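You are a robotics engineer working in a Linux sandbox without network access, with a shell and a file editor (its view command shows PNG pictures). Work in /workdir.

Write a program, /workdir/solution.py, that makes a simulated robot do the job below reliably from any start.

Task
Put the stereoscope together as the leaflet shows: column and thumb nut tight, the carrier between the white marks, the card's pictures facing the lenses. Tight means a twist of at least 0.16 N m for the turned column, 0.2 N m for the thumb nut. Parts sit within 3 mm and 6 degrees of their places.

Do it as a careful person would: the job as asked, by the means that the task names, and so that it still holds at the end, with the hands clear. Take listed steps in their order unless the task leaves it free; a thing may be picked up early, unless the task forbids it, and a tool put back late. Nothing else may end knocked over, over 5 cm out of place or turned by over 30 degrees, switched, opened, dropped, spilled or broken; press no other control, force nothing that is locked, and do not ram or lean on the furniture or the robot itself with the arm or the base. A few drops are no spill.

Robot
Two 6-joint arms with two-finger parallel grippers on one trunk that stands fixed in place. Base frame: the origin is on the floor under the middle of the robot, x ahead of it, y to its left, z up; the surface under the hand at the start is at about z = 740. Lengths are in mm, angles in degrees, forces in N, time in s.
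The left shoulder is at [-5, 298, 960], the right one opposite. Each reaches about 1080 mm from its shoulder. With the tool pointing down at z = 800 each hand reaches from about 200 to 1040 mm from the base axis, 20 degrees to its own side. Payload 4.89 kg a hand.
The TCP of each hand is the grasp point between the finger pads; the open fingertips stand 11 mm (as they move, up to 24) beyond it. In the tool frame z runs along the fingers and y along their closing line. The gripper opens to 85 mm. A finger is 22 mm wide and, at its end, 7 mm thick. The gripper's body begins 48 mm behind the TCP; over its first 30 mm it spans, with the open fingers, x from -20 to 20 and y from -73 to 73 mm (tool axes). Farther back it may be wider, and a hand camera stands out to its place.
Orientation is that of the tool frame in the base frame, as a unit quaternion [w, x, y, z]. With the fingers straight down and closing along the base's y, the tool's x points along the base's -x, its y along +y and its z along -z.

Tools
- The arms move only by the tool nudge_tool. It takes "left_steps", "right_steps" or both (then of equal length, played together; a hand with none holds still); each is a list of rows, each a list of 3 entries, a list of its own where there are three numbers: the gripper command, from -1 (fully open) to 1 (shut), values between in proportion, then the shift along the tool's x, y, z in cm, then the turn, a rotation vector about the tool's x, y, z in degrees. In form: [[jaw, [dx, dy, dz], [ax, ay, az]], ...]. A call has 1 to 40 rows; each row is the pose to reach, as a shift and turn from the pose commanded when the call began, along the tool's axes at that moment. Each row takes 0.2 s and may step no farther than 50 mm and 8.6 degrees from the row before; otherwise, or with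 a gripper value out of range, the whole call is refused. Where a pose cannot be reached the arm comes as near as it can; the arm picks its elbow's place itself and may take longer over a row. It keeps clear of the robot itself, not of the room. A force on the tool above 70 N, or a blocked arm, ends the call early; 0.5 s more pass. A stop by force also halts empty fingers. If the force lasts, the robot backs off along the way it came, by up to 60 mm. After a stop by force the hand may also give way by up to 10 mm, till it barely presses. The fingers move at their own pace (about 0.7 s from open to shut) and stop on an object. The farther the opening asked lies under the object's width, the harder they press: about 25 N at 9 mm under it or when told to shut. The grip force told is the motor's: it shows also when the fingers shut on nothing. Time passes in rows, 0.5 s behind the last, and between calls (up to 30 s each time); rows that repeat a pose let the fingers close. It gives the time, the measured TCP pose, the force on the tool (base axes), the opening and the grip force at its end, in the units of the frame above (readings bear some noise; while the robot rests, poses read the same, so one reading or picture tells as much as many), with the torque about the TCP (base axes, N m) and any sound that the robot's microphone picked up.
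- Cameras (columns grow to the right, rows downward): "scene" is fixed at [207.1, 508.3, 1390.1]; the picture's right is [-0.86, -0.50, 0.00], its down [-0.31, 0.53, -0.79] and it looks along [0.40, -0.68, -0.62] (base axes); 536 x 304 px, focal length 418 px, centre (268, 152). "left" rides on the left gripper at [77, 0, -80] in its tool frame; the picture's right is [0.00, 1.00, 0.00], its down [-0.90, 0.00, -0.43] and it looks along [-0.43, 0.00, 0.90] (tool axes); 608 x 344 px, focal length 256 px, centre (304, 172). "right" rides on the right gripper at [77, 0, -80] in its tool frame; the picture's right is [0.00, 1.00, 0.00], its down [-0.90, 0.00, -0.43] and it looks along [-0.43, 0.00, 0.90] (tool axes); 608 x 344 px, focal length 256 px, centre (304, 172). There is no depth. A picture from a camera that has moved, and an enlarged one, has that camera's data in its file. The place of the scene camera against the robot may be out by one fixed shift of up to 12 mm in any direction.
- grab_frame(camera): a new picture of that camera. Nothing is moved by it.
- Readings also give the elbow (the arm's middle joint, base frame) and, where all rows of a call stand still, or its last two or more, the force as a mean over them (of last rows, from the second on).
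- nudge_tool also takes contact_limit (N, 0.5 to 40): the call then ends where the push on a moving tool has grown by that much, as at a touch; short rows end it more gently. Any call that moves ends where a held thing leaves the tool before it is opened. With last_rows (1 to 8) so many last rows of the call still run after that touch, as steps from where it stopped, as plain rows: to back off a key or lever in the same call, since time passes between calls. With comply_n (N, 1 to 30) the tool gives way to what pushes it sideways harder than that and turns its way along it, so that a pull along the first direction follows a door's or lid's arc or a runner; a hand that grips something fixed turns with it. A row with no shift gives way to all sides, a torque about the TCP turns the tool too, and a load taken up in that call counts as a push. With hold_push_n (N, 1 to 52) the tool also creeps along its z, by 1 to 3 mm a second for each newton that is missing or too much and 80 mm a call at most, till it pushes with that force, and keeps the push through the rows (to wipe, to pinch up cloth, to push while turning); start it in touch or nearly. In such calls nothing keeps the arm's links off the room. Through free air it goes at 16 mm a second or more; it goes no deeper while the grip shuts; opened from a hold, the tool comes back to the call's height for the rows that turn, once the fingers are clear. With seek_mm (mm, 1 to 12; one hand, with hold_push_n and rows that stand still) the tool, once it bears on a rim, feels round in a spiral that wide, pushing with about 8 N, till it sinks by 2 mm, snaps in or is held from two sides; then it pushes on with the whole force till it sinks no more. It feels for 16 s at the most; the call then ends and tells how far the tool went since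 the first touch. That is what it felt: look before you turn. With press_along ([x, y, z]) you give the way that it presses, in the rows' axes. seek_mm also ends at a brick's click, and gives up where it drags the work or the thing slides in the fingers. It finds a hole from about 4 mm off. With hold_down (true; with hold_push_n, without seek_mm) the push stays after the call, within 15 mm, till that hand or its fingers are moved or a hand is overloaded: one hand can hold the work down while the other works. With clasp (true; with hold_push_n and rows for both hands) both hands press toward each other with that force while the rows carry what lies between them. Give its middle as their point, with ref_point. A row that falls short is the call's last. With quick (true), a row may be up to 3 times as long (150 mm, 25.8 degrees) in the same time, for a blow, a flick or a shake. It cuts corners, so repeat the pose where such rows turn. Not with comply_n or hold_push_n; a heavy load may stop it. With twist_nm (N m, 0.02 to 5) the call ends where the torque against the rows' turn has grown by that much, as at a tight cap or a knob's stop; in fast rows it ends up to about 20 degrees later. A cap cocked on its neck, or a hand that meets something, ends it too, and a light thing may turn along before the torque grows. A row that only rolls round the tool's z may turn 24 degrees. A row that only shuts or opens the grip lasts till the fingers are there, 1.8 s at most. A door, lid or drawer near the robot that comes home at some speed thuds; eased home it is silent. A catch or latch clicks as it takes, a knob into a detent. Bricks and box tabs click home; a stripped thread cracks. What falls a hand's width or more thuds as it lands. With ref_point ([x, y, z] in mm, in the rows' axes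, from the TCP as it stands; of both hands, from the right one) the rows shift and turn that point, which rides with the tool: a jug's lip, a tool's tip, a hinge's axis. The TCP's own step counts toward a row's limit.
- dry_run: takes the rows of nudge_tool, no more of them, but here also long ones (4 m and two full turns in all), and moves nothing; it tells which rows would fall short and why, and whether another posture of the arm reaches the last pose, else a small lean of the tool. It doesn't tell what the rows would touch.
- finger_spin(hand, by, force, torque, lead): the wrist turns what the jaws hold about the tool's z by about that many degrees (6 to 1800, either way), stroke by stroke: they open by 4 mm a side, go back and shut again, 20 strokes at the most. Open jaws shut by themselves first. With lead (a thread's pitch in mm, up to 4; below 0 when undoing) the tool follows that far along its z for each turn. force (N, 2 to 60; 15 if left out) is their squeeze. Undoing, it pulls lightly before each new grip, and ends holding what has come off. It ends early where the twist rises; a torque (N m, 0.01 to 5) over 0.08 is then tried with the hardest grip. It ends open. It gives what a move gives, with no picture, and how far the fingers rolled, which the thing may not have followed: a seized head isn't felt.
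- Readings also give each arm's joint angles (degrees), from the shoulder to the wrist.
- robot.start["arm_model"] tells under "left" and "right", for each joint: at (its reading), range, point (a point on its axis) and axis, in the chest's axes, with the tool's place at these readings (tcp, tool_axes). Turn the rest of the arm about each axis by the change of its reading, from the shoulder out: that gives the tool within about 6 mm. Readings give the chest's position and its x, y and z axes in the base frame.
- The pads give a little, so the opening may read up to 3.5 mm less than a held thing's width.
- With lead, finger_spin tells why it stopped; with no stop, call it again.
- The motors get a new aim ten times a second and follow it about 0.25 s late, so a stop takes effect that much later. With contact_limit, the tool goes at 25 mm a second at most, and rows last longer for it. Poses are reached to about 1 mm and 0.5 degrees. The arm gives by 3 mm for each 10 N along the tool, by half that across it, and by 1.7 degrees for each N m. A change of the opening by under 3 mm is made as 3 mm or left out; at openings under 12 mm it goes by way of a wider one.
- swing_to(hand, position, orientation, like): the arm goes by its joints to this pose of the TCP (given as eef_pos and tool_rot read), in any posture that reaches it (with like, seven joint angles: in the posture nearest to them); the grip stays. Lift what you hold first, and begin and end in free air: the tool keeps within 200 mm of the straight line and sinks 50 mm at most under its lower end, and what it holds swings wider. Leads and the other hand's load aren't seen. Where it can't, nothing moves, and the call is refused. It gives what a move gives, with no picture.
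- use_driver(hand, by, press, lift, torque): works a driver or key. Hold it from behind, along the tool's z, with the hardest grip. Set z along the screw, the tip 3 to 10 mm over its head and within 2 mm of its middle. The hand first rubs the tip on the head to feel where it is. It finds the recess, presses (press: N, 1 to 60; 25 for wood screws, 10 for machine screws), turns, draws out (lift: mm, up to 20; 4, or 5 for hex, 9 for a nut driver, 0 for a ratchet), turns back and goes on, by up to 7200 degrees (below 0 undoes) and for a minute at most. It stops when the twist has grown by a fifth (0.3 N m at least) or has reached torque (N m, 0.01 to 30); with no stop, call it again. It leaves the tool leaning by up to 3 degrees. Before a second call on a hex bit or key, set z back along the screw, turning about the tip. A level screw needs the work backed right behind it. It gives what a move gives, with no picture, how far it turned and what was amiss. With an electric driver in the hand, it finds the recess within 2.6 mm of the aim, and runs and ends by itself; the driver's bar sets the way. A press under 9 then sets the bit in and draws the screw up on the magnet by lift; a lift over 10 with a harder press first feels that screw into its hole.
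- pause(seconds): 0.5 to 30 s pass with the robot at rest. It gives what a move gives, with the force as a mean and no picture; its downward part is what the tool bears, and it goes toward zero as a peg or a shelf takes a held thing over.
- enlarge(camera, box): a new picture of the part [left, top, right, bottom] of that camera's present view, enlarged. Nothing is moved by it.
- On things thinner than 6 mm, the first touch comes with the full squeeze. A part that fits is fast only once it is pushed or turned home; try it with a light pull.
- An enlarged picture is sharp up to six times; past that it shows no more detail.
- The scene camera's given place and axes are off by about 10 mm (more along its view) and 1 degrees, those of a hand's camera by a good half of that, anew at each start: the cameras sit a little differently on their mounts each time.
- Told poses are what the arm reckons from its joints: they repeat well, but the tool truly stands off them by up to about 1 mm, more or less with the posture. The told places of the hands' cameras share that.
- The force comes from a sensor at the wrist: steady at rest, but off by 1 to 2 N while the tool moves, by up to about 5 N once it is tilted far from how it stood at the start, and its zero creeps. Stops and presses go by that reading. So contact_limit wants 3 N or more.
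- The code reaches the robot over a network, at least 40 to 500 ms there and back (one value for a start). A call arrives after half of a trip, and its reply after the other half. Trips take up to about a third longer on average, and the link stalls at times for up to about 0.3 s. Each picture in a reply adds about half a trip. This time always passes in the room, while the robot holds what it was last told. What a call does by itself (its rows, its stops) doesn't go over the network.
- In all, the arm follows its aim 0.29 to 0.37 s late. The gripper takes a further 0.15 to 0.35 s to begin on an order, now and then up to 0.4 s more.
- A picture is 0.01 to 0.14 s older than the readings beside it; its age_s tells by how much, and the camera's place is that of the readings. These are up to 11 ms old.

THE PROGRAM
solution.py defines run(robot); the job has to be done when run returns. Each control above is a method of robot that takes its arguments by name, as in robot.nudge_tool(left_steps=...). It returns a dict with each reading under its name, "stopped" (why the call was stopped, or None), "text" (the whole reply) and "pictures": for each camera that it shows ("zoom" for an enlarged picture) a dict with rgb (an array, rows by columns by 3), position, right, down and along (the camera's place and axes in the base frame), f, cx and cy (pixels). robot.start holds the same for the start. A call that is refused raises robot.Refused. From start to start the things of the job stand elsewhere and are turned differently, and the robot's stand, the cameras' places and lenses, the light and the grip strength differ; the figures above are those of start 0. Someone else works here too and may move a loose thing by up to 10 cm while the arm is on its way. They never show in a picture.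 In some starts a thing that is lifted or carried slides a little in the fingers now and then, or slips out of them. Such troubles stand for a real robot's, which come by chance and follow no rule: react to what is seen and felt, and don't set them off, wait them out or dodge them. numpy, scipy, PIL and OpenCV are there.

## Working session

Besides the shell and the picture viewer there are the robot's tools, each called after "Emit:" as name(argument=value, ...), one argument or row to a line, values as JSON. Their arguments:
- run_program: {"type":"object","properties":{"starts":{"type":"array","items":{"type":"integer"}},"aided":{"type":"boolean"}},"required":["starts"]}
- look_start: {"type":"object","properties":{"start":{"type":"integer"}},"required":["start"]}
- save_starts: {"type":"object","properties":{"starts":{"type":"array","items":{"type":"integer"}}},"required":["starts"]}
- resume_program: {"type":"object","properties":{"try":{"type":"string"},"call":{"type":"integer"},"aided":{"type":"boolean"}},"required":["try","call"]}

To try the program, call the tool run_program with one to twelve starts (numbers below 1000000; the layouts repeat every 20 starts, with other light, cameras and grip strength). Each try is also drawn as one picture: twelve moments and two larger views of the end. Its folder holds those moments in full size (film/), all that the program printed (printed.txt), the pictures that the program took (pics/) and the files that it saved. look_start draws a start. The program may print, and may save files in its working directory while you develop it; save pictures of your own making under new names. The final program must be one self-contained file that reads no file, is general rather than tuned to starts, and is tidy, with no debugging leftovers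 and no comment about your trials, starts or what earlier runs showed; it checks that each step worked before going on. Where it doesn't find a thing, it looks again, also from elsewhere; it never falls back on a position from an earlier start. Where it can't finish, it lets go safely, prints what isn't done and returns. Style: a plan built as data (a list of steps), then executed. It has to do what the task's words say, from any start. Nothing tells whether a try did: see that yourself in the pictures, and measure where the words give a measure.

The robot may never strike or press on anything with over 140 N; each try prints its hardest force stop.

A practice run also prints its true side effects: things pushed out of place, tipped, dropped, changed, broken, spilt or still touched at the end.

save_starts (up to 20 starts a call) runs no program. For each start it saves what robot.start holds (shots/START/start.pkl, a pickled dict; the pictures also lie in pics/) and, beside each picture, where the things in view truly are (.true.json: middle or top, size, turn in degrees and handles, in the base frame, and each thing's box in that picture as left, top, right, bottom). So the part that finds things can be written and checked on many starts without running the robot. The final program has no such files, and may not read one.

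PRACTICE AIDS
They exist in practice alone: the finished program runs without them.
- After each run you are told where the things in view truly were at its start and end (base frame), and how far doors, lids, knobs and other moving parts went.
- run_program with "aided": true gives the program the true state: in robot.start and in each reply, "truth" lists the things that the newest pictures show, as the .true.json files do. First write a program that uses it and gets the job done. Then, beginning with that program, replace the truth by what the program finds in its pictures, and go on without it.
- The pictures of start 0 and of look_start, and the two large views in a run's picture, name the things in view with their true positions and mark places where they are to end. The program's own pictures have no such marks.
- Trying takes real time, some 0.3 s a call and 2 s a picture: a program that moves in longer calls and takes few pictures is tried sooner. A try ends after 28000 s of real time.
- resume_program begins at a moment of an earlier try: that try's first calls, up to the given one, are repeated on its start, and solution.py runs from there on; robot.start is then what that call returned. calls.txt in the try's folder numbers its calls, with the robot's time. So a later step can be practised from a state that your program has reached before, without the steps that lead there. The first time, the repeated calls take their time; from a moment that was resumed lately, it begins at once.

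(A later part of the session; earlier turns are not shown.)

```bash
cd /workdir && cat dev/src/50_job.py dev/harness.py dev/e3.py dev/tools.py
```

```text
# ----------------------------------------------------------------------------------------------------------------
# The work
# ----------------------------------------------------------------------------------------------------------------

STANDING = (5, 5, 0.6, 0.15, 0.15, 5)
LEANING = (5, 5, 0.6, 2, 2, 5)
FREE = (5, 5, 5, 4, 4, 5)
IN_HAND = (3, 0.4, 3, 0.8, 4, 0.8)
PARKED = dict(left=shift(380, 380, 1130) @ DOWN, right=shift(380, -360, 1130) @ DOWN)


class Bench:
    """Looking, moving, taking and setting down."""

    def __init__(self, robot):
        self.link = Link(robot)
        self.right, self.left = Arm(self.link, 'right'), Arm(self.link, 'left')
        self.room = Room([self.right, self.left])
        self.bodies = self.room.bodies
        self.pad_views = dict(left=[], right=[])

    def park(self, arm):
        if gap(arm.pose, PARKED[arm.side])[0] > 20:
            self.follow(arm, self.room.route(arm, PARKED[arm.side]))

    def follow(self, arm, route):
        if route is None:
            raise Trouble(f'there is no free way for the {arm.side} arm')
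        reply = arm.play(route + route[-1:])
        if reply['stopped']:
            raise Trouble(f'the {arm.side} arm was stopped: {reply["stopped"]}')
        if gap(arm.pose, route[-1])[0] > 6:
            raise Trouble(f'the {arm.side} arm fell short')

    def travel(self, arm, goal):
        self.park(self.left if arm is self.right else self.right)
        self.follow(arm, self.room.route(arm, goal))

    def picture(self, arm, *bodies, margin=8.0):
        """A view of the bodies from where the hand is."""
        if arm.held is not None:
            arm.held.pose = arm.pose @ arm.grip
        corners = np.array(list(itertools.product(SIDES, SIDES, [0]))) * margin
        points = np.vstack([apply(b.pose, b.shape.corners) + c for b in bodies for c in corners]) if bodies else None
        view = arm.picture(list(self.bodies.values()), points)
        if arm.held is not None:
            arm.held.pose = view.tool @ arm.grip
        return view

    def calibrate(self, arm):
        """Finds how the camera sits, from the finger pads at two openings."""
        for opening in (30, 70):
            arm.set_fingers(opening)
            pads = Body(pad_shape(arm.opening), arm.pose)
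            view = arm.picture([], apply(pads.pose, np.vstack([pads.shape.corners + (0, s * 12, s * 8) for s in SIDES])))
            view = view.from_tool()
            view.screens = []
            self.pad_views[arm.side].append(Guess(replace(pads, pose=np.eye(4)), [view], (0.02, 0.05, 0.05, 0.02, 0.02, 0.02)))
        return fit(self.pad_views[arm.side], (14, 10, 7, 5, 3, 2, 1.5, 1, 0.7), arm.mount)

    def look_round(self, arm, body, count, earlier=()):
        """Views of a body from that many new sides."""
        views = []
        self.park(self.left if arm is self.right else self.right)
        for _ in range(count):
            routes = (self.room.route(arm, pose) for pose in
                      itertools.islice(self.room.viewpoints(arm, body, list(earlier) + views), 8))
            self.follow(arm, next((route for route in routes if route), None))
            views.append(self.picture(arm, body, margin=12))
        return views

    def locate(self, body, views, spread=STANDING, reach=6.0):
        """Fits a body that is expected within reach of its pose; returns the share of its outline that was found."""
        guess = Guess(body, views, spread)
        if reach > 3:
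            guess.search(reach, 0 if TURNS.get(body.kind, 1) > 2 and body.pose[2, 2] > 0.9
                         else min(10.0, reach / body.shape.radius / DEGREE))
        return fit([guess], (2.0, 1.2, 0.8))[0]

    def locate_held(self, arm, views, reach=2.0):
        """Fits the pose of the held part in the hand."""
        part = replace(arm.held, pose=arm.grip.copy())
        views = [view.from_tool() for view in views]
        for view in views:
            view.screens = [body for body in view.screens if body.kind != part.kind]
        guess = Guess(part, views, IN_HAND, shift(z=fingertip(arm.opening) - 6))
        if reach > 3:
            guess.search(reach, 8, (0, 2, 4))
        share = fit([guess], (2.0, 1.2, 0.8))[0]
        arm.grip = part.pose
        return share

    def take(self, part, grasp):
        arm, opening = grasp.arm, approach_width(grasp.hold)
        part.pose = grasp.start
        self.travel(arm, part.pose @ grasp.tool @ shift(z=-Room.HOVER))
        arm.set_fingers(opening)
        spread = LEANING if part.kind in ('lens', 'card') else STANDING
        views = [self.picture(arm, part)]
        share = self.locate(part, views, spread)
        arm.slide(part.pose @ grasp.tool @ shift(z=-12), contact_limit=8)
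        arm.slide(part.pose @ grasp.tool, step=3, contact_limit=6)
        views.append(self.picture(arm, part))
        share = self.locate(part, views, spread, 2)
        arm.set_fingers(0)
        arm.held, arm.grip = part, inv(views[-1].tool) @ part.pose
        arm.slide(raised(arm.pose, 40), step=8)
        share = self.locate_held(arm, [self.picture(arm, part)])

    def release(self, arm, hold):
        arm.held.pose = arm.pose @ arm.grip
        arm.set_fingers(approach_width(hold))
        arm.held = None
        arm.slide(arm.pose @ shift(z=-Room.HOVER))



# ---- development harness ----
import pickle, time, os
from PIL import Image
np.set_printoptions(precision=2,suppress=True,linewidth=170)
NAMES={'leaflet':'leaflet','iron foot':'foot','slide rail':'rail','eye hood':'hood','lens board':'board','framed lens':'lens','dividing fin':'fin','card carrier':'carrier','stereo card':'card','turned column':'column','thumb nut':'nut','slotted holder':'holder'}
def truebody(t):
    k=NAMES[t['name']]; s=SHAPES[k]
    T=shift(*t['centre'])@turn(z=t['yaw']+(90 if k in('holder','leaflet') else 0))
    if t['tilt']>45 and k=='column': T=T@turn(y=t['tilt'])
    return Body(s,T@shift(*-s.middle),k)
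def aided_bodies(truth):
    out={}
    for t in sorted(truth,key=lambda t:-t['centre'][1]):
        if t['name'] in NAMES:
            b=truebody(t); out[b.kind if b.kind!='lens' else 'lens 2' if 'lens 1' in out else 'lens 1']=b
    return out
def overlay(view,bodies,label=''):
    im=(255*(view.rgb/255.)**0.7).astype(np.uint8)
    for b in bodies:
        t=Trace(view,b,1.0)
        if not t.count: continue
        m,tr=t.match(np.zeros(t.count),max(.5,1/t.scale))
        for p,w in zip(t.pixels,tr/t.weight):
            cv2.circle(im,tuple(int(round(v*16)) for v in p),12,(0,255,0) if w>.4 else (255,0,255),-1,cv2.LINE_AA,4)
    im=im[::-1,::-1].copy(); cv2.putText(im,label,(3,14),0,0.5,(255,255,0),1)
    return im
_fit=fit; COUNT=[0,0]
def fit(guesses,reaches=(3.0,1.5,1.0),mount=None):
    r=_fit(guesses,reaches,mount)
    if len(guesses)==1 and guesses[0].views and QUIET[0]==0:
        g=guesses[0]; COUNT[0]+=1
        d=to_vector(inv(g.axes)@g.body.pose@inv(g.pose)@g.axes)
        print(f'  fit#{COUNT[0]} {g.body.kind} n={len(g.views)} share={r[0]:.2f} d={d} at={g.body.pose[:3,3]} yaw={heading(g.body.pose[:3,0]):.1f} tilt={angle(g.body.pose[:3,2],UP):.1f}')
        Image.fromarray(overlay(g.views[-1],[g.body],f'{COUNT[0]} {g.body.kind} {r[0]:.2f}')).save(f'fit{COUNT[0]:03d}.jpg',quality=90)
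    return r
QUIET=[0]
_call=Link.call
def _logged(self,control,**k):
    r=_call(self,control,**k); COUNT[1]+=1
    if control not in('enlarge','grab_frame'):
        side='left' if 'left_steps' in k or k.get('hand')=='left' else 'right'
        opt={a:b for a,b in k.items() if not a.endswith('_steps')}
        if opt or r['stopped']:
            extra=[l for l in r['text'].split('\n') if not l.startswith(('left_','right_','chest','time_s','left joints','right joints'))]
            print(f"  call{COUNT[1]} t={r['time_s']} {control} {opt} pos={r[side+'_eef_pos']} F={r[side+'_wrist_force']} T={r[side+'_ft_torque']} o={r[side+'_opening']} | {r['stopped']} | {extra}")
    return r
Link.call=_logged
def run(robot):
    b=Bench(robot); R=b.right
    b.bodies.update(aided_bodies(robot.start['truth']))
    b.bodies['leaflet']=Body(SHAPES['leaflet'],shift(950,-230,740),'leaflet'); b.bodies['holder']=Body(SHAPES['holder'],b.bodies['card'].pose@shift(-35,0,-5.5),'holder')
    b.park(b.left); b.travel(R,shift(480,-250,1050)@DOWN)
    print(b.calibrate(R),to_vector(R.mount.pose))
    foot,col=b.bodies['foot'],b.bodies['column']
    vs=b.look_round(R,foot,3); b.locate(foot,vs)
    for v in vs: b.locate(replace(foot),[copy.copy(v)] if False else [v],reach=2) if False else None
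    g=Guess(foot,vs,STANDING); print(fit(b.pad_views['right']+[g],(1.5,1,.7),R.mount),to_vector(R.mount.pose),foot.pose[:3,3])
    t=time.time(); gr=b.room.grasp(col,[foot.pose@shift(0,0,26)],40,b.room.others(col)); print(gr.cost,gr.hold,time.time()-t)
    b.take(col,gr); print('opening',R.opening,R.force)
    seat=gr.end
    for h in (40,18):
        goal=raised(seat,h)@inv(R.grip)
        b.travel(R,goal) if h==40 else R.slide(goal)
        v=b.picture(R,col,foot); print('off',to_vector(inv(goal)@v.tool))
        b.locate_held(R,[v]); old=foot.pose; b.locate(foot,[v],reach=2); seat=foot.pose@inv(old)@seat
    R.slide(raised(seat,15)@inv(R.grip))
    R.slide(raised(seat,2)@inv(R.grip),step=1,contact_limit=4)
    print('height',(R.pose@R.grip)[2,3]-seat[2,3], COUNT)
    pickle.dump((b.bodies,R.grip,R.mount.pose,seat),open('state.pkl','wb'))
    for i in range(4):
        r=b.link.call('finger_spin',hand='right',by=1080,force=20,torque=0.22,lead=1.25)
        print([t for t in r.get('truth',[]) if t['name'] in('turned column','iron foot')])
        v=b.picture(R,col,foot); print([t for t in b.link.readings['truth'] if t['name'] in('turned column','iron foot')])
        print('height',(R.pose@R.grip)[2,3]-seat[2,3])
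        if 'tight' in r['text'] or 'twist' in r['text']: break
import glob,pickle,json,sys,os
from PIL import Image
src=''.join(open(f).read() for f in sorted(glob.glob('/workdir/dev/src/[0-9]*.py')))
exec(compile(src,'/workdir/dev/_all.py','exec')); open('/workdir/dev/_all.py','w').write(src)
np.set_printoptions(precision=2,suppress=True,linewidth=170)
def overlay(view,bodies,up=1,label=''):
    im=(255*(view.rgb/255.)**0.7).astype(np.uint8); im=cv2.resize(im,None,fx=up,fy=up,interpolation=cv2.INTER_CUBIC) if up!=1 else im.copy()
    for b in bodies:
        t=Trace(view,b,1.0)
        if not t.count: continue
        m,tr=t.match(np.zeros(t.count),max(.5,1/t.scale))
        for p,w in zip(t.pixels,tr/t.weight):
            cv2.circle(im,tuple(int(round(v*16)) for v in (p+.5)*up-.5),12,(0,255,0) if w>.4 else (255,0,255),-1,cv2.LINE_AA,4)
    cv2.putText(im,label,(3,14),0,0.5,(255,255,0),1)
    return im
def montage(ims,nc,out='/workdir/dev/t.png'):
    H=max(i.shape[0] for i in ims); W=max(i.shape[1] for i in ims)
    nr=(len(ims)+nc-1)//nc; o=np.zeros((nr*H,nc*W,3),np.uint8)
    for k,i in enumerate(ims): o[k//nc*H:k//nc*H+i.shape[0],k%nc*W:k%nc*W+i.shape[1]]=i
    Image.fromarray(o).save(out)
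NAMES={'iron foot':'foot','slide rail':'rail','eye hood':'hood','lens board':'board','framed lens':'lens','dividing fin':'fin','card carrier':'carrier','stereo card':'card','turned column':'column','thumb nut':'nut','slotted holder':'holder'}
def truebody(t):
    k=NAMES[t['name']]; s=SHAPES[k]
    T=shift(*t['centre'])@turn(z=t['yaw']+(90 if k=='holder' else 0))
    if t['tilt']>45 and k=='column': T=T@turn(y=t['tilt'])
    return Body(s,T@shift(*-s.middle),kind=k)
def truths(s):
    T={}
    for c in ('scene','right','left'):
        for t in json.load(open(f'/workdir/shots/{s%20}/pics/000_{c}.true.json'))['things']:
            if t['name'] in NAMES: T[(t['name'],tuple(t['centre']))]=t
    out={}
    for k in sorted(T,reverse=True):
        b=truebody(T[k]); out[b.kind if b.kind not in out else b.kind+'2']=b
    return out
```

```bash
cd /workdir && cat runs/008_start1/calls.txt | cut -c1-220; cat runs/008_start1/printed.txt | cut -c1-330
```

```text
1 3.3 s nudge_tool
2 5.3 s nudge_tool
3 7.5 s nudge_tool
4 7.8 s enlarge
5 9.8 s nudge_tool
6 10.2 s enlarge
7 13.2 s nudge_tool
8 13.6 s enlarge
9 18.9 s nudge_tool
10 19.3 s enlarge
11 22.9 s nudge_tool
12 23.4 s enlarge
13 28.4 s nudge_tool
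14 29.9 s nudge_tool
15 30.3 s enlarge
16 34.1 s nudge_tool
17 36.1 s nudge_tool
18 36.6 s enlarge
19 38.8 s nudge_tool
20 41.0 s nudge_tool
21 41.4 s enlarge
22 44.0 s nudge_tool
23 44.4 s enlarge
24 46.3 s nudge_tool
25 46.7 s enlarge
26 48.5 s nudge_tool
27 51.0 s nudge_tool
[0.6901853435639239, 0.7362010302905436] [ 3.29 -2.37 -2.76  0.4   0.19 -0.06]
  fit#1 foot n=3 share=0.68 d=[-0.93  1.19 -1.95 -0.03 -0.01  0.72] at=[ 571.07 -170.82  738.05] yaw=-25.3 tilt=0.0
[0.6810900047485104, 0.7236725859131671, 0.7967189082429695] [ 3.2  -3.34 -2.22 -0.16  0.25 -0.03] [ 571.14 -170.61  739.54]
0.005905382161086164 Hold(point=(0, 0, 75), closing=(0, 1, 0), width=30, reach=18, cost=0.0, leans=(0,), fitting=True) 0.18909215927124023
  fit#2 column n=1 share=0.69 d=[-1.31  1.   -0.32  0.   -0.05  0.11] at=[ 630.75 -305.    739.68] yaw=-13.9 tilt=0.1
  call16 t=34.1 nudge_tool {'contact_limit': 8} pos=[630.5, -305.0, 832.0] F=[0.3, 0.2, 0.5] T=[-0.03, 0.05, -0.01] o=44.5 | None | []
  call17 t=36.1 nudge_tool {'contact_limit': 6} pos=[630.6, -305.2, 820.1] F=[0.0, 0.0, 0.2] T=[-0.01, 0.01, 0.0] o=44.5 | None | []
  fit#3 column n=2 share=0.73 d=[ 0.17 -0.16 -0.87  0.   -0.06 -0.44] at=[ 630.97 -305.15  738.81] yaw=-14.3 tilt=0.1
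  fit#4 column n=1 share=0.79 d=[-1.15  0.69  1.98 -0.2   0.41 -0.06] at=[-1.31 -0.25 82.91] yaw=-179.7 tilt=179.4
opening 28.8 [ 0.2  0.1 -0.4]
off [ 0.23  1.1   1.2   0.1  -0.08  0.35]
  fit#5 column n=1 share=0.72 d=[-0.06  0.01  0.02  0.02  0.17  0.01] at=[-1.18 -0.26 82.93] yaw=-179.7 tilt=179.3
  fit#6 foot n=1 share=0.82 d=[-0.15  0.39 -0.32  0.01 -0.01  0.18] at=[ 571.   -170.22  739.23] yaw=-25.6 tilt=0.0
off [0.18 1.33 0.21 0.13 0.1  0.05]
  fit#7 column n=1 share=0.74 d=[ 0.2   0.01 -0.19 -0.01  0.04  0.04] at=[-0.93 -0.25 82.74] yaw=-179.6 tilt=179.2
  fit#8 foot n=1 share=0.79 d=[ 0.19 -0.27 -0.1  -0.   -0.01  0.13] at=[ 571.19 -170.49  739.13] yaw=-25.5 tilt=0.0
  call27 t=51.0 nudge_tool {'contact_limit': 4} pos=[569.1, -170.3, 858.0] F=[0.2, -0.4, 0.4] T=[0.05, 0.06, 0.0] o=28.8 | stopped in row 8 (right hand): the force on the tool changed by as much as was asked; the commanded pose now lies on the row's line, as far along as the tool got | ["stopped in row 8 (right hand): the force 
height 10.138880030002042 [8, 27]
Traceback (most recent call last):
  File "solution.py", line 1098, in run
    pickle.dump((b.bodies,R.grip,R.mount.pose,seat),open('state.pkl','wb'))
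    ~~~~~~~~~~~^^^^^^^^^^^^^^^^^^^^^^^^^^^^^^^^^^^^^^^^^^^^^^^^^^^^^^^^^^^^
_pickle.PicklingError: Can't pickle <class '<run_path>.Body'>: import of module '<run_path>' failed
```

View /workdir/runs/008_start1/film.png

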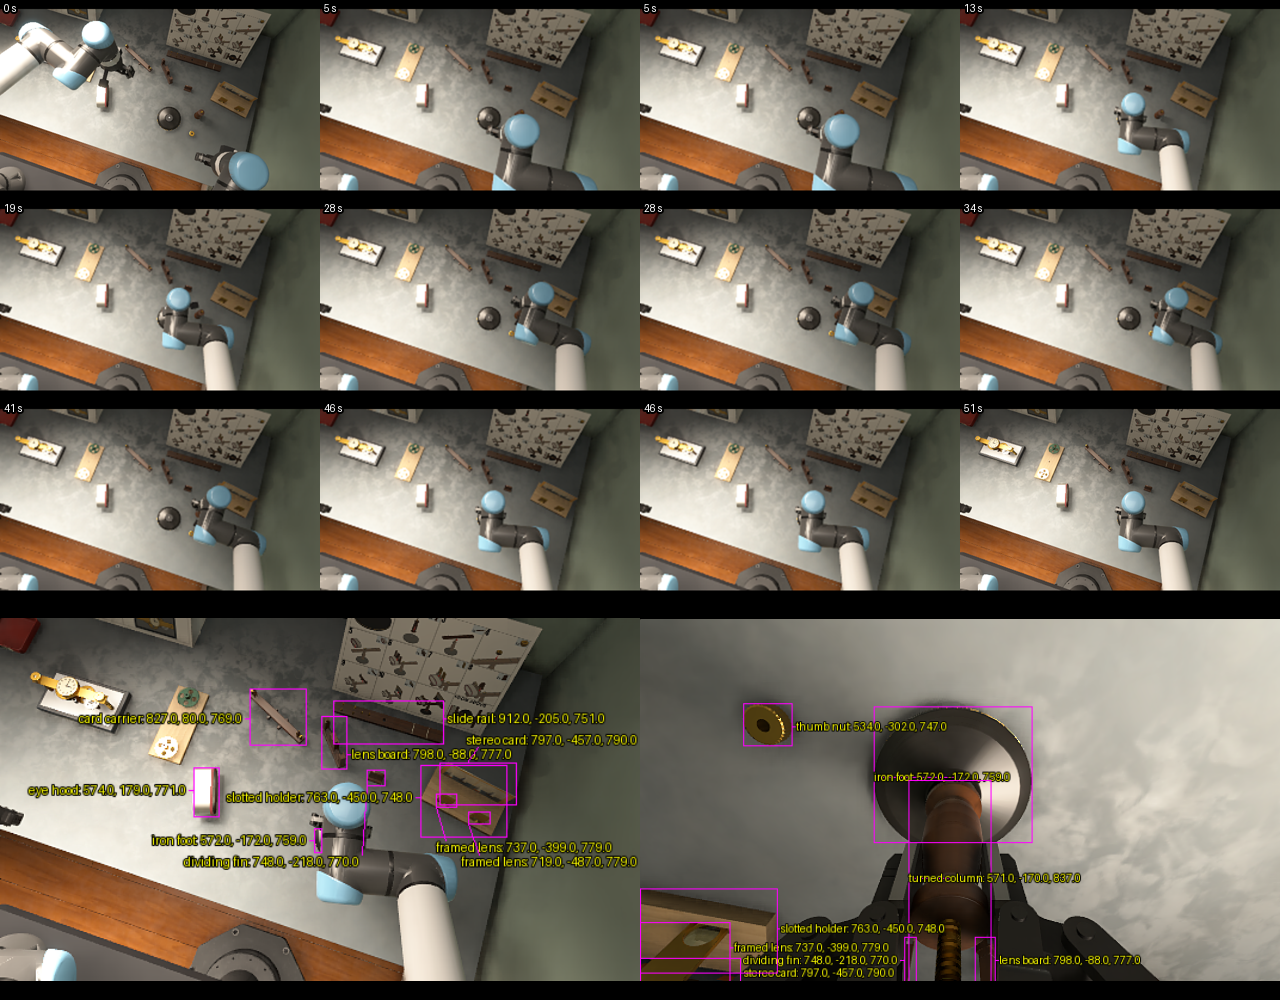

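```bash
cd /workdir && cat > dev/e4.py <<'EOF'
def tr(r,names=('turned column','iron foot')):
    return [(t['name'],t['centre'],t['yaw'],t['tilt']) for t in r.get('truth',[]) if t['name'] in names]
def run(robot):
    print(list(robot.start.keys()))
    r=robot.grab_frame(camera='right'); print(tr(r))
    for i in range(4):
        r=robot.finger_spin(hand='right',by=1080,force=20,torque=0.22,lead=1.25)
        print(r['text']); print({k:v for k,v in r.items() if k not in('text','pictures','truth')and not k.startswith(('left','chest'))})
        g=robot.grab_frame(camera='right'); print(tr(g))
        if 'tight' in r['text'] or 'twist' in r['text']: break
EOF
cp dev/e4.py solution.py
```

```text
(no output)
```

Emit:
resume_program(
  try="runs/008_start1",
  call=27,
  aided=true,
)

```text
start 1: the program ran to its end; ended at 83 s after 9 calls; force stops 0; side effects: none; picture: runs/009_start1/film.png
truly, at the start (base frame, mm): iron foot middle [572.0, -172.0, 759.0], turned -26.0 degrees; slide rail middle [912.0, -205.0, 751.0], turned -90.0 degrees; eye hood middle [574.0, 179.0, 771.0], turned 109.0 degrees; lens board middle [798.0, -88.0, 777.0], turned -51.0 degrees; framed lens middle [737.0, -399.0, 779.0], turned -11.0 degrees; framed lens middle [719.0, -487.0, 779.0], turned -11.0 degrees; dividing fin middle [748.0, -218.0, 770.0], turned 87.0 degrees; card carrier middle [827.0, 80.0, 769.0], turned -27.0 degrees; stereo card middle [797.0, -457.0, 790.0], turned -11.0 degrees; turned column middle [632.0, -306.0, 799.0], turned -74.0 degrees; thumb nut middle [534.0, -302.0, 747.0], turned -98.0 degrees; new wheel middle [655.0, 325.0, 764.0], turned -90.0 degrees; peg board middle [730.0, 325.0, 752.0], turned -90.0 degrees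; corroded wheel middle [805.0, 325.0, 764.0], turned -90.0 degrees
truly, at the end (base frame, mm): iron foot middle [572.0, -172.0, 759.0], turned -26.0 degrees; slide rail middle [912.0, -205.0, 751.0], turned -90.0 degrees; eye hood middle [574.0, 179.0, 771.0], turned 109.0 degrees; lens board middle [798.0, -88.0, 777.0], turned -51.0 degrees; framed lens middle [737.0, -399.0, 779.0], turned -11.0 degrees; framed lens middle [719.0, -487.0, 779.0], turned -11.0 degrees; dividing fin middle [748.0, -218.0, 770.0], turned 87.0 degrees; card carrier middle [827.0, 80.0, 769.0], turned -27.0 degrees; stereo card middle [797.0, -457.0, 790.0], turned -11.0 degrees; turned column middle [519.0, -230.0, 763.0], turned 136.0 degrees; thumb nut middle [534.0, -302.0, 747.0], turned -98.0 degrees; slotted holder middle [763.0, -450.0, 748.0], turned -101.0 degrees
 -171.0, 855.0]
right_tool_rot: [0.007, -0.377, 0.926, 0.001]
right_wrist_force: [0.4, -0.1, 0.4]
right_mean force: [0.22, -0.11, 0.48]
right_ft_torque: [0.0, 0.05, 0.02]
right_opening: 0.0
right_finger_force: 26.7
right_joint angles: [12.3, 21.2, 0.0, 110.4, 132.5, 89.7, -32.1]
right_elbow: [209.0, -379.9, 1355.9]
chest position: [0.0, -0.0, 960.1]
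chest axes: [[1.0, 0.0, 0.0], [0.0, 1.0, 0.0], [0.0, 0.0, 1.0]]
fingers rolled: 0.0
strokes: 0
stopped: the jaws are shut, and hold nothing
{'stopped': 'the jaws are shut, and hold nothing', 'time_s': 79.2, 'right_eef_pos': [568.8, -171.0, 855.0], 'right_tool_rot': [0.007, -0.377, 0.926, 0.001], 'right_wrist_force': [0.4, -0.1, 0.4], 'right_mean force': [0.22, -0.11, 0.48], 'right_ft_torque': [0.0, 0.05, 0.02], 'right_opening': 0.0, 'right_finger_force': 26.7, 'right_joint angles': [12.3, 21.2, 0.0, 110.4, 132.5, 89.7, -32.1], 'right_elbow': [209.0, -379.9, 1355.9], 'fingers rolled': 0.0, 'strokes': 0}
[('iron foot', [572.0, -172.0, 759.0], -26.0, 0), ('turned column', [519.0, -230.0, 763.0], 136.0, 103)]
time_s: 82.1
left_eef_pos: [380.1, 379.6, 1130.0]
left_tool_rot: [0.0, 0.002, 1.0, -0.001]
left_wrist_force: [-0.3, 0.7, 0.4]
left_mean force: [-0.24, 0.69, 0.42]
left_ft_torque: [-0.09, -0.04, 0.0]
left_opening: 85.1
left_finger_force: 0.1
left_joint angles: [-17.5, -27.6, 0.0, 112.4, 84.8, 89.9, -17.7]
left_elbow: [-126.1, 354.0, 1336.9]
right_eef_pos: [568.8, -171.0, 855.0]
right_tool_rot: [0.007, -0.377, 0.926, 0.001]
right_wrist_force: [0.3, 0.0, 0.4]
right_mean force: [0.21, -0.09, 0.47]
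right_ft_torque: [-0.01, 0.04, 0.02]
right_opening: 0.0
right_finger_force: 26.9
right_joint angles: [12.3, 21.2, 0.0, 110.4, 132.5, 89.7, -32.1]
right_elbow: [209.0, -379.9, 1355.9]
chest position: [0.0, -0.0, 960.1]
chest axes: [[1.0, 0.0, 0.0], [0.0, 1.0, 0.0], [0.0, 0.0, 1.0]]
fingers rolled: 0.0
strokes: 0
stopped: the jaws are shut, and hold nothing
{'stopped': 'the jaws are shut, and hold nothing', 'time_s': 82.1, 'right_eef_pos': [568.8, -171.0, 855.0], 'right_tool_rot': [0.007, -0.377, 0.926, 0.001], 'right_wrist_force': [0.3, 0.0, 0.4], 'right_mean force': [0.21, -0.09, 0.47], 'right_ft_torque': [-0.01, 0.04, 0.02], 'right_opening': 0.0, 'right_finger_force': 26.9, 'right_joint angles': [12.3, 21.2, 0.0, 110.4, 132.5, 89.7, -32.1], 'right_elbow': [209.0, -379.9, 1355.9], 'fingers rolled': 0.0, 'strokes': 0}
[('iron foot', [572.0, -172.0, 759.0], -26.0, 0), ('turned column', [519.0, -230.0, 763.0], 136.0, 103)]
```

```bash
cd /workdir && grep -v '^left_\|^chest\|^right_\(elbow\|joint\|tool\|finger\|mean\)' runs/009_start1/printed.txt | cut -c1-250 | head -40; cat runs/009_start1/calls.txt | tail -12
```

```text
['stopped', 'text', 'time_s', 'left_eef_pos', 'left_tool_rot', 'left_wrist_force', 'left_ft_torque', 'left_opening', 'left_finger_force', 'left_joint angles', 'left_elbow', 'right_eef_pos', 'right_tool_rot', 'right_wrist_force', 'right_ft_torque', 'r
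[('iron foot', [572.0, -172.0, 759.0], -26.0, 0), ('turned column', [571.0, -170.0, 837.0], -55.0, 0)]
time_s: 73.1
right_eef_pos: [568.8, -171.0, 855.0]
right_wrist_force: [0.3, -0.3, 0.5]
right_ft_torque: [0.03, 0.03, 0.02]
right_opening: 0.0
fingers rolled: 140.0
strokes: 2
stopped: the grip shut on nothing
{'stopped': 'the grip shut on nothing', 'time_s': 73.1, 'right_eef_pos': [568.8, -171.0, 855.0], 'right_tool_rot': [0.007, -0.378, 0.926, 0.001], 'right_wrist_force': [0.3, -0.3, 0.5], 'right_mean force': [0.21, -0.11, 0.46], 'right_ft_torque': [0.03
[('iron foot', [572.0, -172.0, 759.0], -26.0, 0), ('turned column', [519.0, -230.0, 763.0], 136.0, 103)]
time_s: 76.2
right_eef_pos: [568.8, -171.0, 855.0]
right_wrist_force: [0.2, -0.1, 0.6]
right_ft_torque: [0.01, 0.02, 0.02]
right_opening: 0.0
fingers rolled: 0.0
strokes: 0
stopped: the jaws are shut, and hold nothing
{'stopped': 'the jaws are shut, and hold nothing', 'time_s': 76.2, 'right_eef_pos': [568.8, -171.0, 855.0], 'right_tool_rot': [0.007, -0.377, 0.926, 0.001], 'right_wrist_force': [0.2, -0.1, 0.6], 'right_mean force': [0.22, -0.09, 0.48], 'right_ft_tor
[('iron foot', [572.0, -172.0, 759.0], -26.0, 0), ('turned column', [519.0, -230.0, 763.0], 136.0, 103)]
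time_s: 79.2
right_eef_pos: [568.8, -171.0, 855.0]
right_wrist_force: [0.4, -0.1, 0.4]
right_ft_torque: [0.0, 0.05, 0.02]
right_opening: 0.0
fingers rolled: 0.0
strokes: 0
stopped: the jaws are shut, and hold nothing
{'stopped': 'the jaws are shut, and hold nothing', 'time_s': 79.2, 'right_eef_pos': [568.8, -171.0, 855.0], 'right_tool_rot': [0.007, -0.377, 0.926, 0.001], 'right_wrist_force': [0.4, -0.1, 0.4], 'right_mean force': [0.22, -0.11, 0.48], 'right_ft_tor
[('iron foot', [572.0, -172.0, 759.0], -26.0, 0), ('turned column', [519.0, -230.0, 763.0], 136.0, 103)]
time_s: 82.1
right_eef_pos: [568.8, -171.0, 855.0]
right_wrist_force: [0.3, 0.0, 0.4]
right_ft_torque: [-0.01, 0.04, 0.02]
right_opening: 0.0
fingers rolled: 0.0
strokes: 0
stopped: the jaws are shut, and hold nothing
25 46.7 s enlarge
26 48.5 s nudge_tool
27 51.0 s nudge_tool
28 51.4 s grab_frame
29 73.1 s finger_spin
30 73.5 s grab_frame
31 76.2 s finger_spin
32 76.5 s grab_frame
33 79.2 s finger_spin
34 79.5 s grab_frame
35 82.1 s finger_spin
36 82.5 s grab_frame
```

View /workdir/runs/009_start1/film.png

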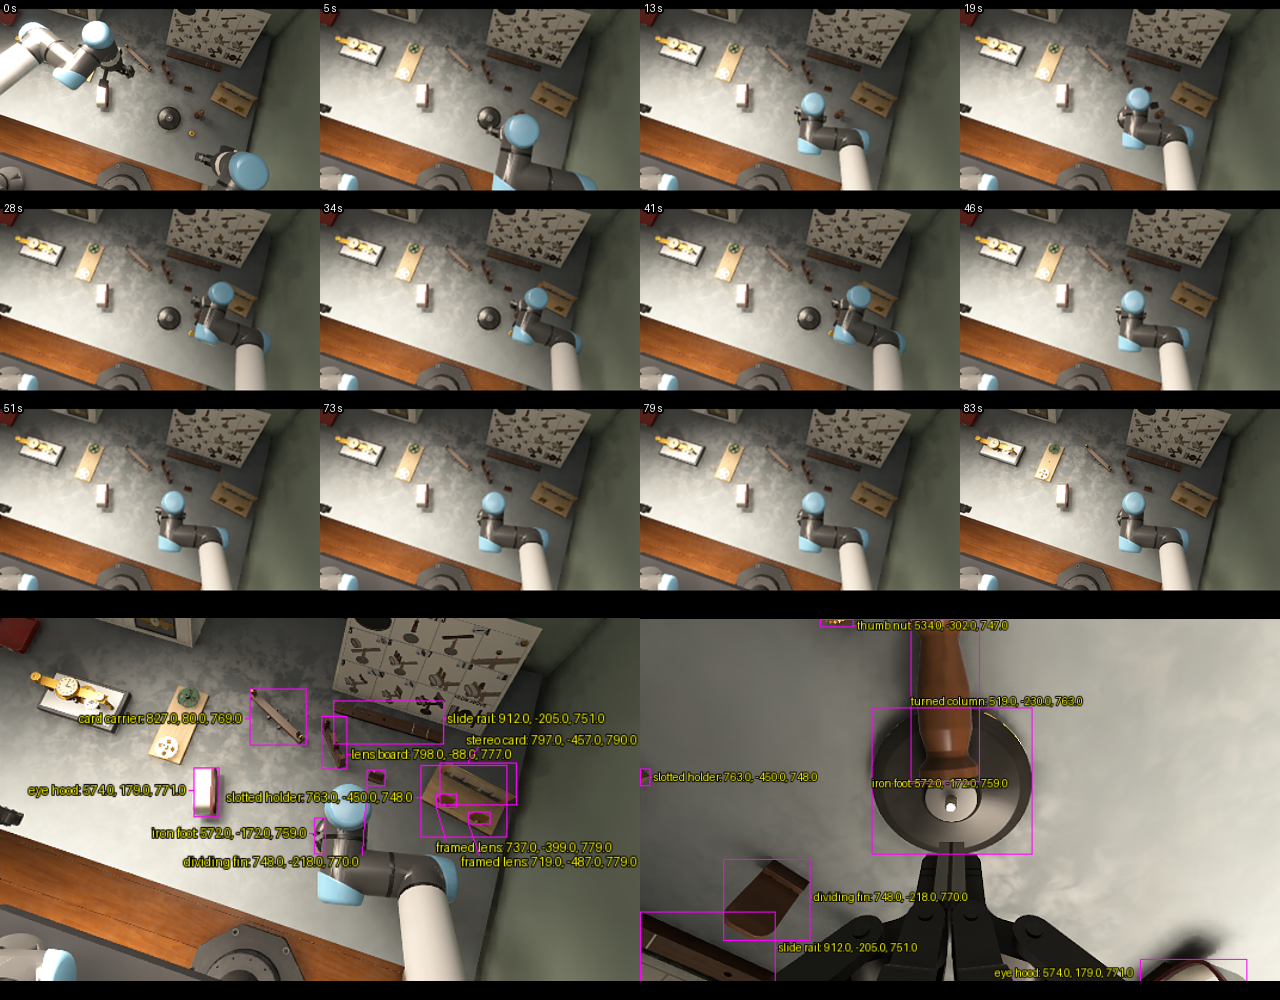

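```bash
cd /workdir && cat > dev/e4.py <<'EOF'
def tr(r,names=('turned column','iron foot')):
    return [(t['name'],t['centre'],t['yaw'],t['tilt']) for t in r.get('truth',[]) if t['name'] in names]
def show(robot,r,label):
    ex=[l for l in r['text'].split('\n') if not l.startswith(('left_','right_','chest','time_s'))]
    g=robot.grab_frame(camera='right')
    print(label,r['time_s'],r['right_eef_pos'],'F',r['right_wrist_force'],'T',r['right_ft_torque'],'o',r['right_opening'],'roll',r['right_joint angles'][-1],ex,tr(g))
def run(robot):
    still=[[1,[0,0,0],[0,0,0]]]
    r=robot.nudge_tool(right_steps=still*3,hold_push_n=8,seek_mm=4); show(robot,r,'seek')
    for k in range(3):
        r=robot.nudge_tool(right_steps=[[1,[0,0,0],[0,0,20*i]] for i in range(1,4)],hold_push_n=6,twist_nm=0.2); show(robot,r,'turn')
EOF
cp dev/e4.py solution.py
```

```text
(no output)
```

Emit:
resume_program(
  try="runs/008_start1",
  call=27,
  aided=true,
)

```text
start 1: the program ran to its end; ended at 62 s after 8 calls; force stops 0; side effects: stereo column is still touched; picture: runs/010_start1/film.png
truly, at the start (base frame, mm): iron foot middle [572.0, -172.0, 759.0], turned -26.0 degrees; slide rail middle [912.0, -205.0, 751.0], turned -90.0 degrees; eye hood middle [574.0, 179.0, 771.0], turned 109.0 degrees; lens board middle [798.0, -88.0, 777.0], turned -51.0 degrees; framed lens middle [737.0, -399.0, 779.0], turned -11.0 degrees; framed lens middle [719.0, -487.0, 779.0], turned -11.0 degrees; dividing fin middle [748.0, -218.0, 770.0], turned 87.0 degrees; card carrier middle [827.0, 80.0, 769.0], turned -27.0 degrees; stereo card middle [797.0, -457.0, 790.0], turned -11.0 degrees; turned column middle [632.0, -306.0, 799.0], turned -74.0 degrees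; thumb nut middle [534.0, -302.0, 747.0], turned -98.0 degrees; new wheel middle [655.0, 325.0, 764.0], turned -90.0 degrees; peg board middle [730.0, 325.0, 752.0], turned -90.0 degrees; corroded wheel middle [805.0, 325.0, 764.0], turned -90.0 degrees
truly, at the end (base frame, mm): iron foot middle [572.0, -172.0, 759.0], turned -26.0 degrees; slide rail middle [912.0, -205.0, 751.0], turned -90.0 degrees; eye hood middle [574.0, 179.0, 771.0], turned 109.0 degrees; lens board middle [798.0, -88.0, 777.0], turned -51.0 degrees; framed lens middle [737.0, -399.0, 779.0], turned -11.0 degrees; framed lens middle [719.0, -487.0, 779.0], turned -11.0 degrees; dividing fin middle [748.0, -218.0, 770.0], turned 87.0 degrees; card carrier middle [827.0, 80.0, 769.0], turned -27.0 degrees; stereo card middle [797.0, -457.0, 790.0], turned -11.0 degrees; turned column middle [572.0, -172.0, 828.0], turned 138.0 degrees; thumb nut middle [534.0, -302.0, 747.0], turned -98.0 degrees; slotted holder middle [763.0, -450.0, 748.0], turned -101.0 degrees
seek 54.8 [570.6, -171.5, 849.9] F [0.4, 0.2, 0.9] T [-0.06, 0.02, 0.01] o 28.8 roll 7.7 ["right joints allow a turn about the tool's z of: [160.0, -180.0]", 'the right tool went since the first touch: [1.5, -1.4, -8.0]', 'stopped in row 3 (right hand): it sank and bears again, or is held from two sides; the commanded pose is now the measured one'] [('iron foot', [572.0, -171.0, 759.0], -26.0, 0), ('turned column', [572.0, -171.0, 829.0], -55.0, 0)]
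turn 57.0 [571.2, -170.6, 849.7] F [-1.6, 3.5, 7.1] T [-0.54, 0.21, 0.04] o 28.8 roll 67.9 ["right joints allow a turn about the tool's z of: [100.0, -240.0]"] [('iron foot', [572.0, -171.0, 759.0], -26.0, 0), ('turned column', [572.0, -172.0, 829.0], -114.0, 0)]
turn 59.1 [572.1, -171.1, 849.7] F [4.5, 1.9, 5.8] T [-0.2, 0.62, 0.04] o 28.8 roll 127.8 ["right joints allow a turn about the tool's z of: [40.0, -300.0]"] [('iron foot', [572.0, -172.0, 759.0], -26.0, 0), ('turned column', [572.0, -172.0, 829.0], -174.0, 0)]
turn 61.2 [573.0, -172.0, 849.3] F [5.6, 1.7, 5.4] T [-0.19, 0.33, 0.03] o 28.8 roll 175.5 ['right hand out of reach, approached as far as the arm can: row 3 (row 3: joint 6 at its end (1 is at the shoulder); short by 0.0 mm and 12.0 degrees)', "right joints allow a turn about the tool's z of: [0.0, -350.0]"] [('iron foot', [572.0, -172.0, 759.0], -26.0, 0), ('turned column', [572.0, -172.0, 828.0], 138.0, 0)]
```

```bash
cd /workdir && tail -4 runs/010_start1/calls.txt && cat > dev/e4.py <<'EOF'
def tr(r,names=('turned column','iron foot')):
    return [(t['name'],t['centre'],t['yaw'],t['tilt']) for t in r.get('truth',[]) if t['name'] in names]
def show(robot,r,label):
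    ex=[l for l in r['text'].split('\n') if not l.startswith(('left_','right_','chest','time_s','right joints'))]
    g=robot.grab_frame(camera='right')
    print(label,r['time_s'],r['right_eef_pos'],'F',r['right_wrist_force'],'T',r['right_ft_torque'],'o',r['right_opening'],'roll',r['right_joint angles'][-1],ex,tr(g))
def run(robot):
    for k in range(4):
        r=robot.finger_spin(hand='right',by=500,force=20,torque=0.25,lead=1.25); show(robot,r,'spin')
        if 'turned as' not in str(r['stopped']) and r['stopped']: break
EOF
cp dev/e4.py solution.py
```

```text
32 59.1 s nudge_tool
33 59.5 s grab_frame
34 61.2 s nudge_tool
35 61.5 s grab_frame
```

Emit:
resume_program(
  try="runs/010_start1",
  call=35,
  aided=true,
)

```text
start 1: the program ran to its end; ended at 150 s after 4 calls; force stops 0; side effects: none; picture: runs/011_start1/film.png
truly, at the start (base frame, mm): iron foot middle [572.0, -172.0, 759.0], turned -26.0 degrees; slide rail middle [912.0, -205.0, 751.0], turned -90.0 degrees; eye hood middle [574.0, 179.0, 771.0], turned 109.0 degrees; lens board middle [798.0, -88.0, 777.0], turned -51.0 degrees; framed lens middle [737.0, -399.0, 779.0], turned -11.0 degrees; framed lens middle [719.0, -487.0, 779.0], turned -11.0 degrees; dividing fin middle [748.0, -218.0, 770.0], turned 87.0 degrees; card carrier middle [827.0, 80.0, 769.0], turned -27.0 degrees; stereo card middle [797.0, -457.0, 790.0], turned -11.0 degrees; turned column middle [632.0, -306.0, 799.0], turned -74.0 degrees; thumb nut middle [534.0, -302.0, 747.0], turned -98.0 degrees; new wheel middle [655.0, 325.0, 764.0], turned -90.0 degrees; peg board middle [730.0, 325.0, 752.0], turned -90.0 degrees; corroded wheel middle [805.0, 325.0, 764.0], turned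 -90.0 degrees
truly, at the end (base frame, mm): iron foot middle [573.0, -172.0, 759.0], turned -31.0 degrees; slide rail middle [912.0, -205.0, 751.0], turned -90.0 degrees; eye hood middle [574.0, 179.0, 771.0], turned 109.0 degrees; lens board middle [798.0, -88.0, 777.0], turned -51.0 degrees; framed lens middle [737.0, -399.0, 779.0], turned -11.0 degrees; framed lens middle [719.0, -487.0, 779.0], turned -11.0 degrees; dividing fin middle [748.0, -218.0, 770.0], turned 87.0 degrees; card carrier middle [827.0, 80.0, 769.0], turned -27.0 degrees; stereo card middle [797.0, -457.0, 790.0], turned -11.0 degrees; turned column middle [573.0, -172.0, 825.0], turned -52.0 degrees; thumb nut middle [534.0, -302.0, 747.0], turned -98.0 degrees; slotted holder middle [763.0, -450.0, 748.0], turned -101.0 degrees
spin 102.6 [571.8, -171.9, 848.5] F [0.1, -0.3, -0.1] T [0.03, 0.01, 0.0] o 43.5 roll 135.8 ['fingers rolled: 500.0', 'strokes: 4'] [('iron foot', [572.0, -172.0, 759.0], -27.0, 0), ('turned column', [572.0, -172.0, 827.0], -1.0, 0)]
spin 149.5 [571.4, -172.0, 847.4] F [0.1, 0.3, 0.1] T [-0.03, 0.01, -0.01] o 43.5 roll 11.3 ['fingers rolled: 402.0', 'strokes: 5', 'stopped: the twist at the wrist rose to the torque asked for'] [('iron foot', [573.0, -172.0, 759.0], -31.0, 0), ('turned column', [573.0, -172.0, 825.0], -52.0, 0)]
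```

```bash
cd /workdir && tail -4 runs/011_start1/calls.txt && cat > dev/e4.py <<'EOF'
def tr(r,names=('turned column','iron foot')):
    return [(t['name'][:6],t['centre'],t['yaw'],t['tilt']) for t in r.get('truth',[]) if t['name'] in names]
def show(robot,r,label,pic=True):
    ex=[l[:70] for l in r['text'].split('\n') if not l.startswith(('left_','right_','chest','time_s','right joints'))]
    g=robot.grab_frame(camera='right') if pic else {}
    print(label,r['time_s'],r['right_eef_pos'],'F',r['right_wrist_force'],'T',r['right_ft_torque'],'o',r['right_opening'],'roll',r['right_joint angles'][-1],ex,tr(g))
def run(robot):
    J=1-2*42/85
    def roll(j,n,a,**k): return robot.nudge_tool(right_steps=[[j,[0,0,0],[0,0,a*i]] for i in range(1,n+1)],**k)
    r=roll(J,12,-24); show(robot,r,'back',0)
    r=roll(1,1,0); show(robot,r,'shut')
    r=roll(1,12,24,hold_push_n=4,twist_nm=0.1); show(robot,r,'turn')
    r=roll(J,1,0); show(robot,r,'open',0)
    r=roll(J,12,-24); show(robot,r,'back',0)
    r=roll(1,1,0); show(robot,r,'shut',0)
    r=roll(1,30,5,hold_push_n=4,twist_nm=0.05); show(robot,r,'turn')
    for i in range(8):
        r=roll(1,2,3,hold_push_n=12); show(robot,r,'step',i%2)
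        if abs(r['right_ft_torque'][2])>0.45: break
EOF
cp dev/e4.py solution.py
```

```text
36 102.6 s finger_spin
37 103.0 s grab_frame
38 149.5 s finger_spin
39 149.8 s grab_frame
```

Emit:
resume_program(
  try="runs/011_start1",
  call=37,
  aided=true,
)

```text
start 1: the program ran to its end; ended at 136 s after 22 calls; force stops 0; side effects: stereo column is still touched; picture: runs/012_start1/film.png
truly, at the start (base frame, mm): iron foot middle [572.0, -172.0, 759.0], turned -26.0 degrees; slide rail middle [912.0, -205.0, 751.0], turned -90.0 degrees; eye hood middle [574.0, 179.0, 771.0], turned 109.0 degrees; lens board middle [798.0, -88.0, 777.0], turned -51.0 degrees; framed lens middle [737.0, -399.0, 779.0], turned -11.0 degrees; framed lens middle [719.0, -487.0, 779.0], turned -11.0 degrees; dividing fin middle [748.0, -218.0, 770.0], turned 87.0 degrees; card carrier middle [827.0, 80.0, 769.0], turned -27.0 degrees; stereo card middle [797.0, -457.0, 790.0], turned -11.0 degrees; turned column middle [632.0, -306.0, 799.0], turned -74.0 degrees; thumb nut middle [534.0, -302.0, 747.0], turned -98.0 degrees; new wheel middle [655.0, 325.0, 764.0], turned -90.0 degrees; peg board middle [730.0, 325.0, 752.0], turned -90.0 degrees; corroded wheel middle [805.0, 325.0, 764.0], turned -90.0 degrees
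truly, at the end (base frame, mm): iron foot middle [572.0, -172.0, 759.0], turned -27.0 degrees; slide rail middle [912.0, -205.0, 751.0], turned -90.0 degrees; eye hood middle [574.0, 179.0, 771.0], turned 109.0 degrees; lens board middle [798.0, -88.0, 777.0], turned -51.0 degrees; framed lens middle [737.0, -399.0, 779.0], turned -11.0 degrees; framed lens middle [719.0, -487.0, 779.0], turned -11.0 degrees; dividing fin middle [748.0, -218.0, 770.0], turned 87.0 degrees; card carrier middle [827.0, 80.0, 769.0], turned -27.0 degrees; stereo card middle [797.0, -457.0, 790.0], turned -11.0 degrees; turned column middle [572.0, -172.0, 825.0], turned 18.0 degrees; thumb nut middle [534.0, -302.0, 747.0], turned -98.0 degrees; slotted holder middle [763.0, -450.0, 748.0], turned -101.0 degrees
back 106.6 [571.5, -171.5, 848.0] F [0.5, -0.1, 0.0] T [0.0, 0.06, 0.02] o 43.5 roll -152.2 [] []
shut 108.9 [571.5, -171.7, 848.3] F [0.2, -1.6, 0.6] T [-0.13, 0.1, -0.01] o 28.8 roll -152.0 [] [('iron f', [572.0, -172.0, 759.0], -27.0, 0), ('turned', [572.0, -172.0, 827.0], -1.0, 0)]
turn 113.6 [571.5, -172.0, 847.4] F [0.9, -2.6, 3.0] T [-0.14, 0.31, 0.02] o 28.8 roll 136.1 [] [('iron f', [572.0, -172.0, 759.0], -27.0, 0), ('turned', [572.0, -172.0, 826.0], 70.0, 0)]
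open 116.4 [571.5, -172.1, 847.4] F [0.0, 0.4, 0.2] T [-0.07, -0.01, 0.0] o 41.6 roll 136.4 [] []
back 119.8 [572.1, -171.8, 846.1] F [0.0, 0.2, 0.4] T [0.0, -0.01, 0.0] o 41.6 roll -152.2 [] []
shut 121.5 [572.0, -171.9, 846.2] F [-0.2, -0.9, 0.2] T [-0.07, 0.04, -0.01] o 29.1 roll -151.9 [] []
turn 122.8 [572.0, -172.0, 846.2] F [-0.2, 0.2, 0.6] T [-0.06, -0.01, -0.03] o 29.1 roll -148.5 ['stopped in row 3 (right hand): the torque grew by the amount asked; th'] [('iron f', [572.0, -172.0, 759.0], -27.0, 0), ('turned', [572.0, -172.0, 826.0], 66.0, 0)]
step 124.8 [572.1, -171.9, 846.2] F [-3.9, -1.2, 16.5] T [-0.04, 0.15, 0.03] o 29.1 roll -143.0 [] []
step 126.1 [572.1, -171.9, 846.1] F [-2.8, -1.0, 11.5] T [-0.01, 0.14, 0.04] o 29.1 roll -136.9 [] [('iron f', [572.0, -172.0, 759.0], -27.0, 0), ('turned', [572.0, -172.0, 825.0], 55.0, 0)]
step 128.0 [572.1, -172.0, 846.1] F [-3.0, 0.1, 11.6] T [-0.33, 0.04, 0.05] o 29.1 roll -130.8 [] []
step 129.3 [572.0, -172.0, 846.1] F [-2.6, 0.1, 12.0] T [-0.37, 0.24, 0.04] o 29.1 roll -124.7 [] [('iron f', [572.0, -172.0, 759.0], -27.0, 0), ('turned', [572.0, -172.0, 825.0], 42.0, 0)]
step 131.2 [572.0, -172.0, 846.1] F [-2.6, -0.1, 14.5] T [-0.41, 0.33, 0.04] o 29.1 roll -118.6 [] []
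step 132.5 [572.0, -172.0, 846.1] F [-1.7, 0.0, 11.7] T [-0.41, 0.34, 0.04] o 29.1 roll -112.8 [] [('iron f', [572.0, -172.0, 759.0], -27.0, 0), ('turned', [572.0, -172.0, 825.0], 30.0, 0)]
step 134.4 [572.0, -172.0, 846.0] F [-1.8, 0.0, 12.4] T [-0.39, 0.34, 0.05] o 29.1 roll -106.6 [] []
step 135.7 [572.0, -172.0, 846.0] F [-1.9, -0.1, 11.9] T [-0.37, 0.31, 0.05] o 29.1 roll -100.5 [] [('iron f', [572.0, -172.0, 759.0], -27.0, 0), ('turned', [572.0, -172.0, 825.0], 18.0, 0)]
```

```bash
cd /workdir && tail -2 runs/012_start1/calls.txt && python3 - <<'EOF'
s=open('dev/e4.py').read()
s=s[:s.index("    r=roll(J,12,-24); show(robot,r,'back',0)")]+"""    r=roll(1,4,8,hold_push_n=12,twist_nm=0.15); show(robot,r,'turn')
    for i in range(12):
        r=roll(1,2,3,hold_push_n=12); show(robot,r,'step',i%2)
        if abs(r['right_ft_torque'][2])>0.5: break
    r=roll(J,1,0); show(robot,r,'open')
"""
open('dev/e4.py','w').write(s)
EOF
cp dev/e4.py solution.py
```

```text
58 135.7 s nudge_tool
59 136.1 s grab_frame
```

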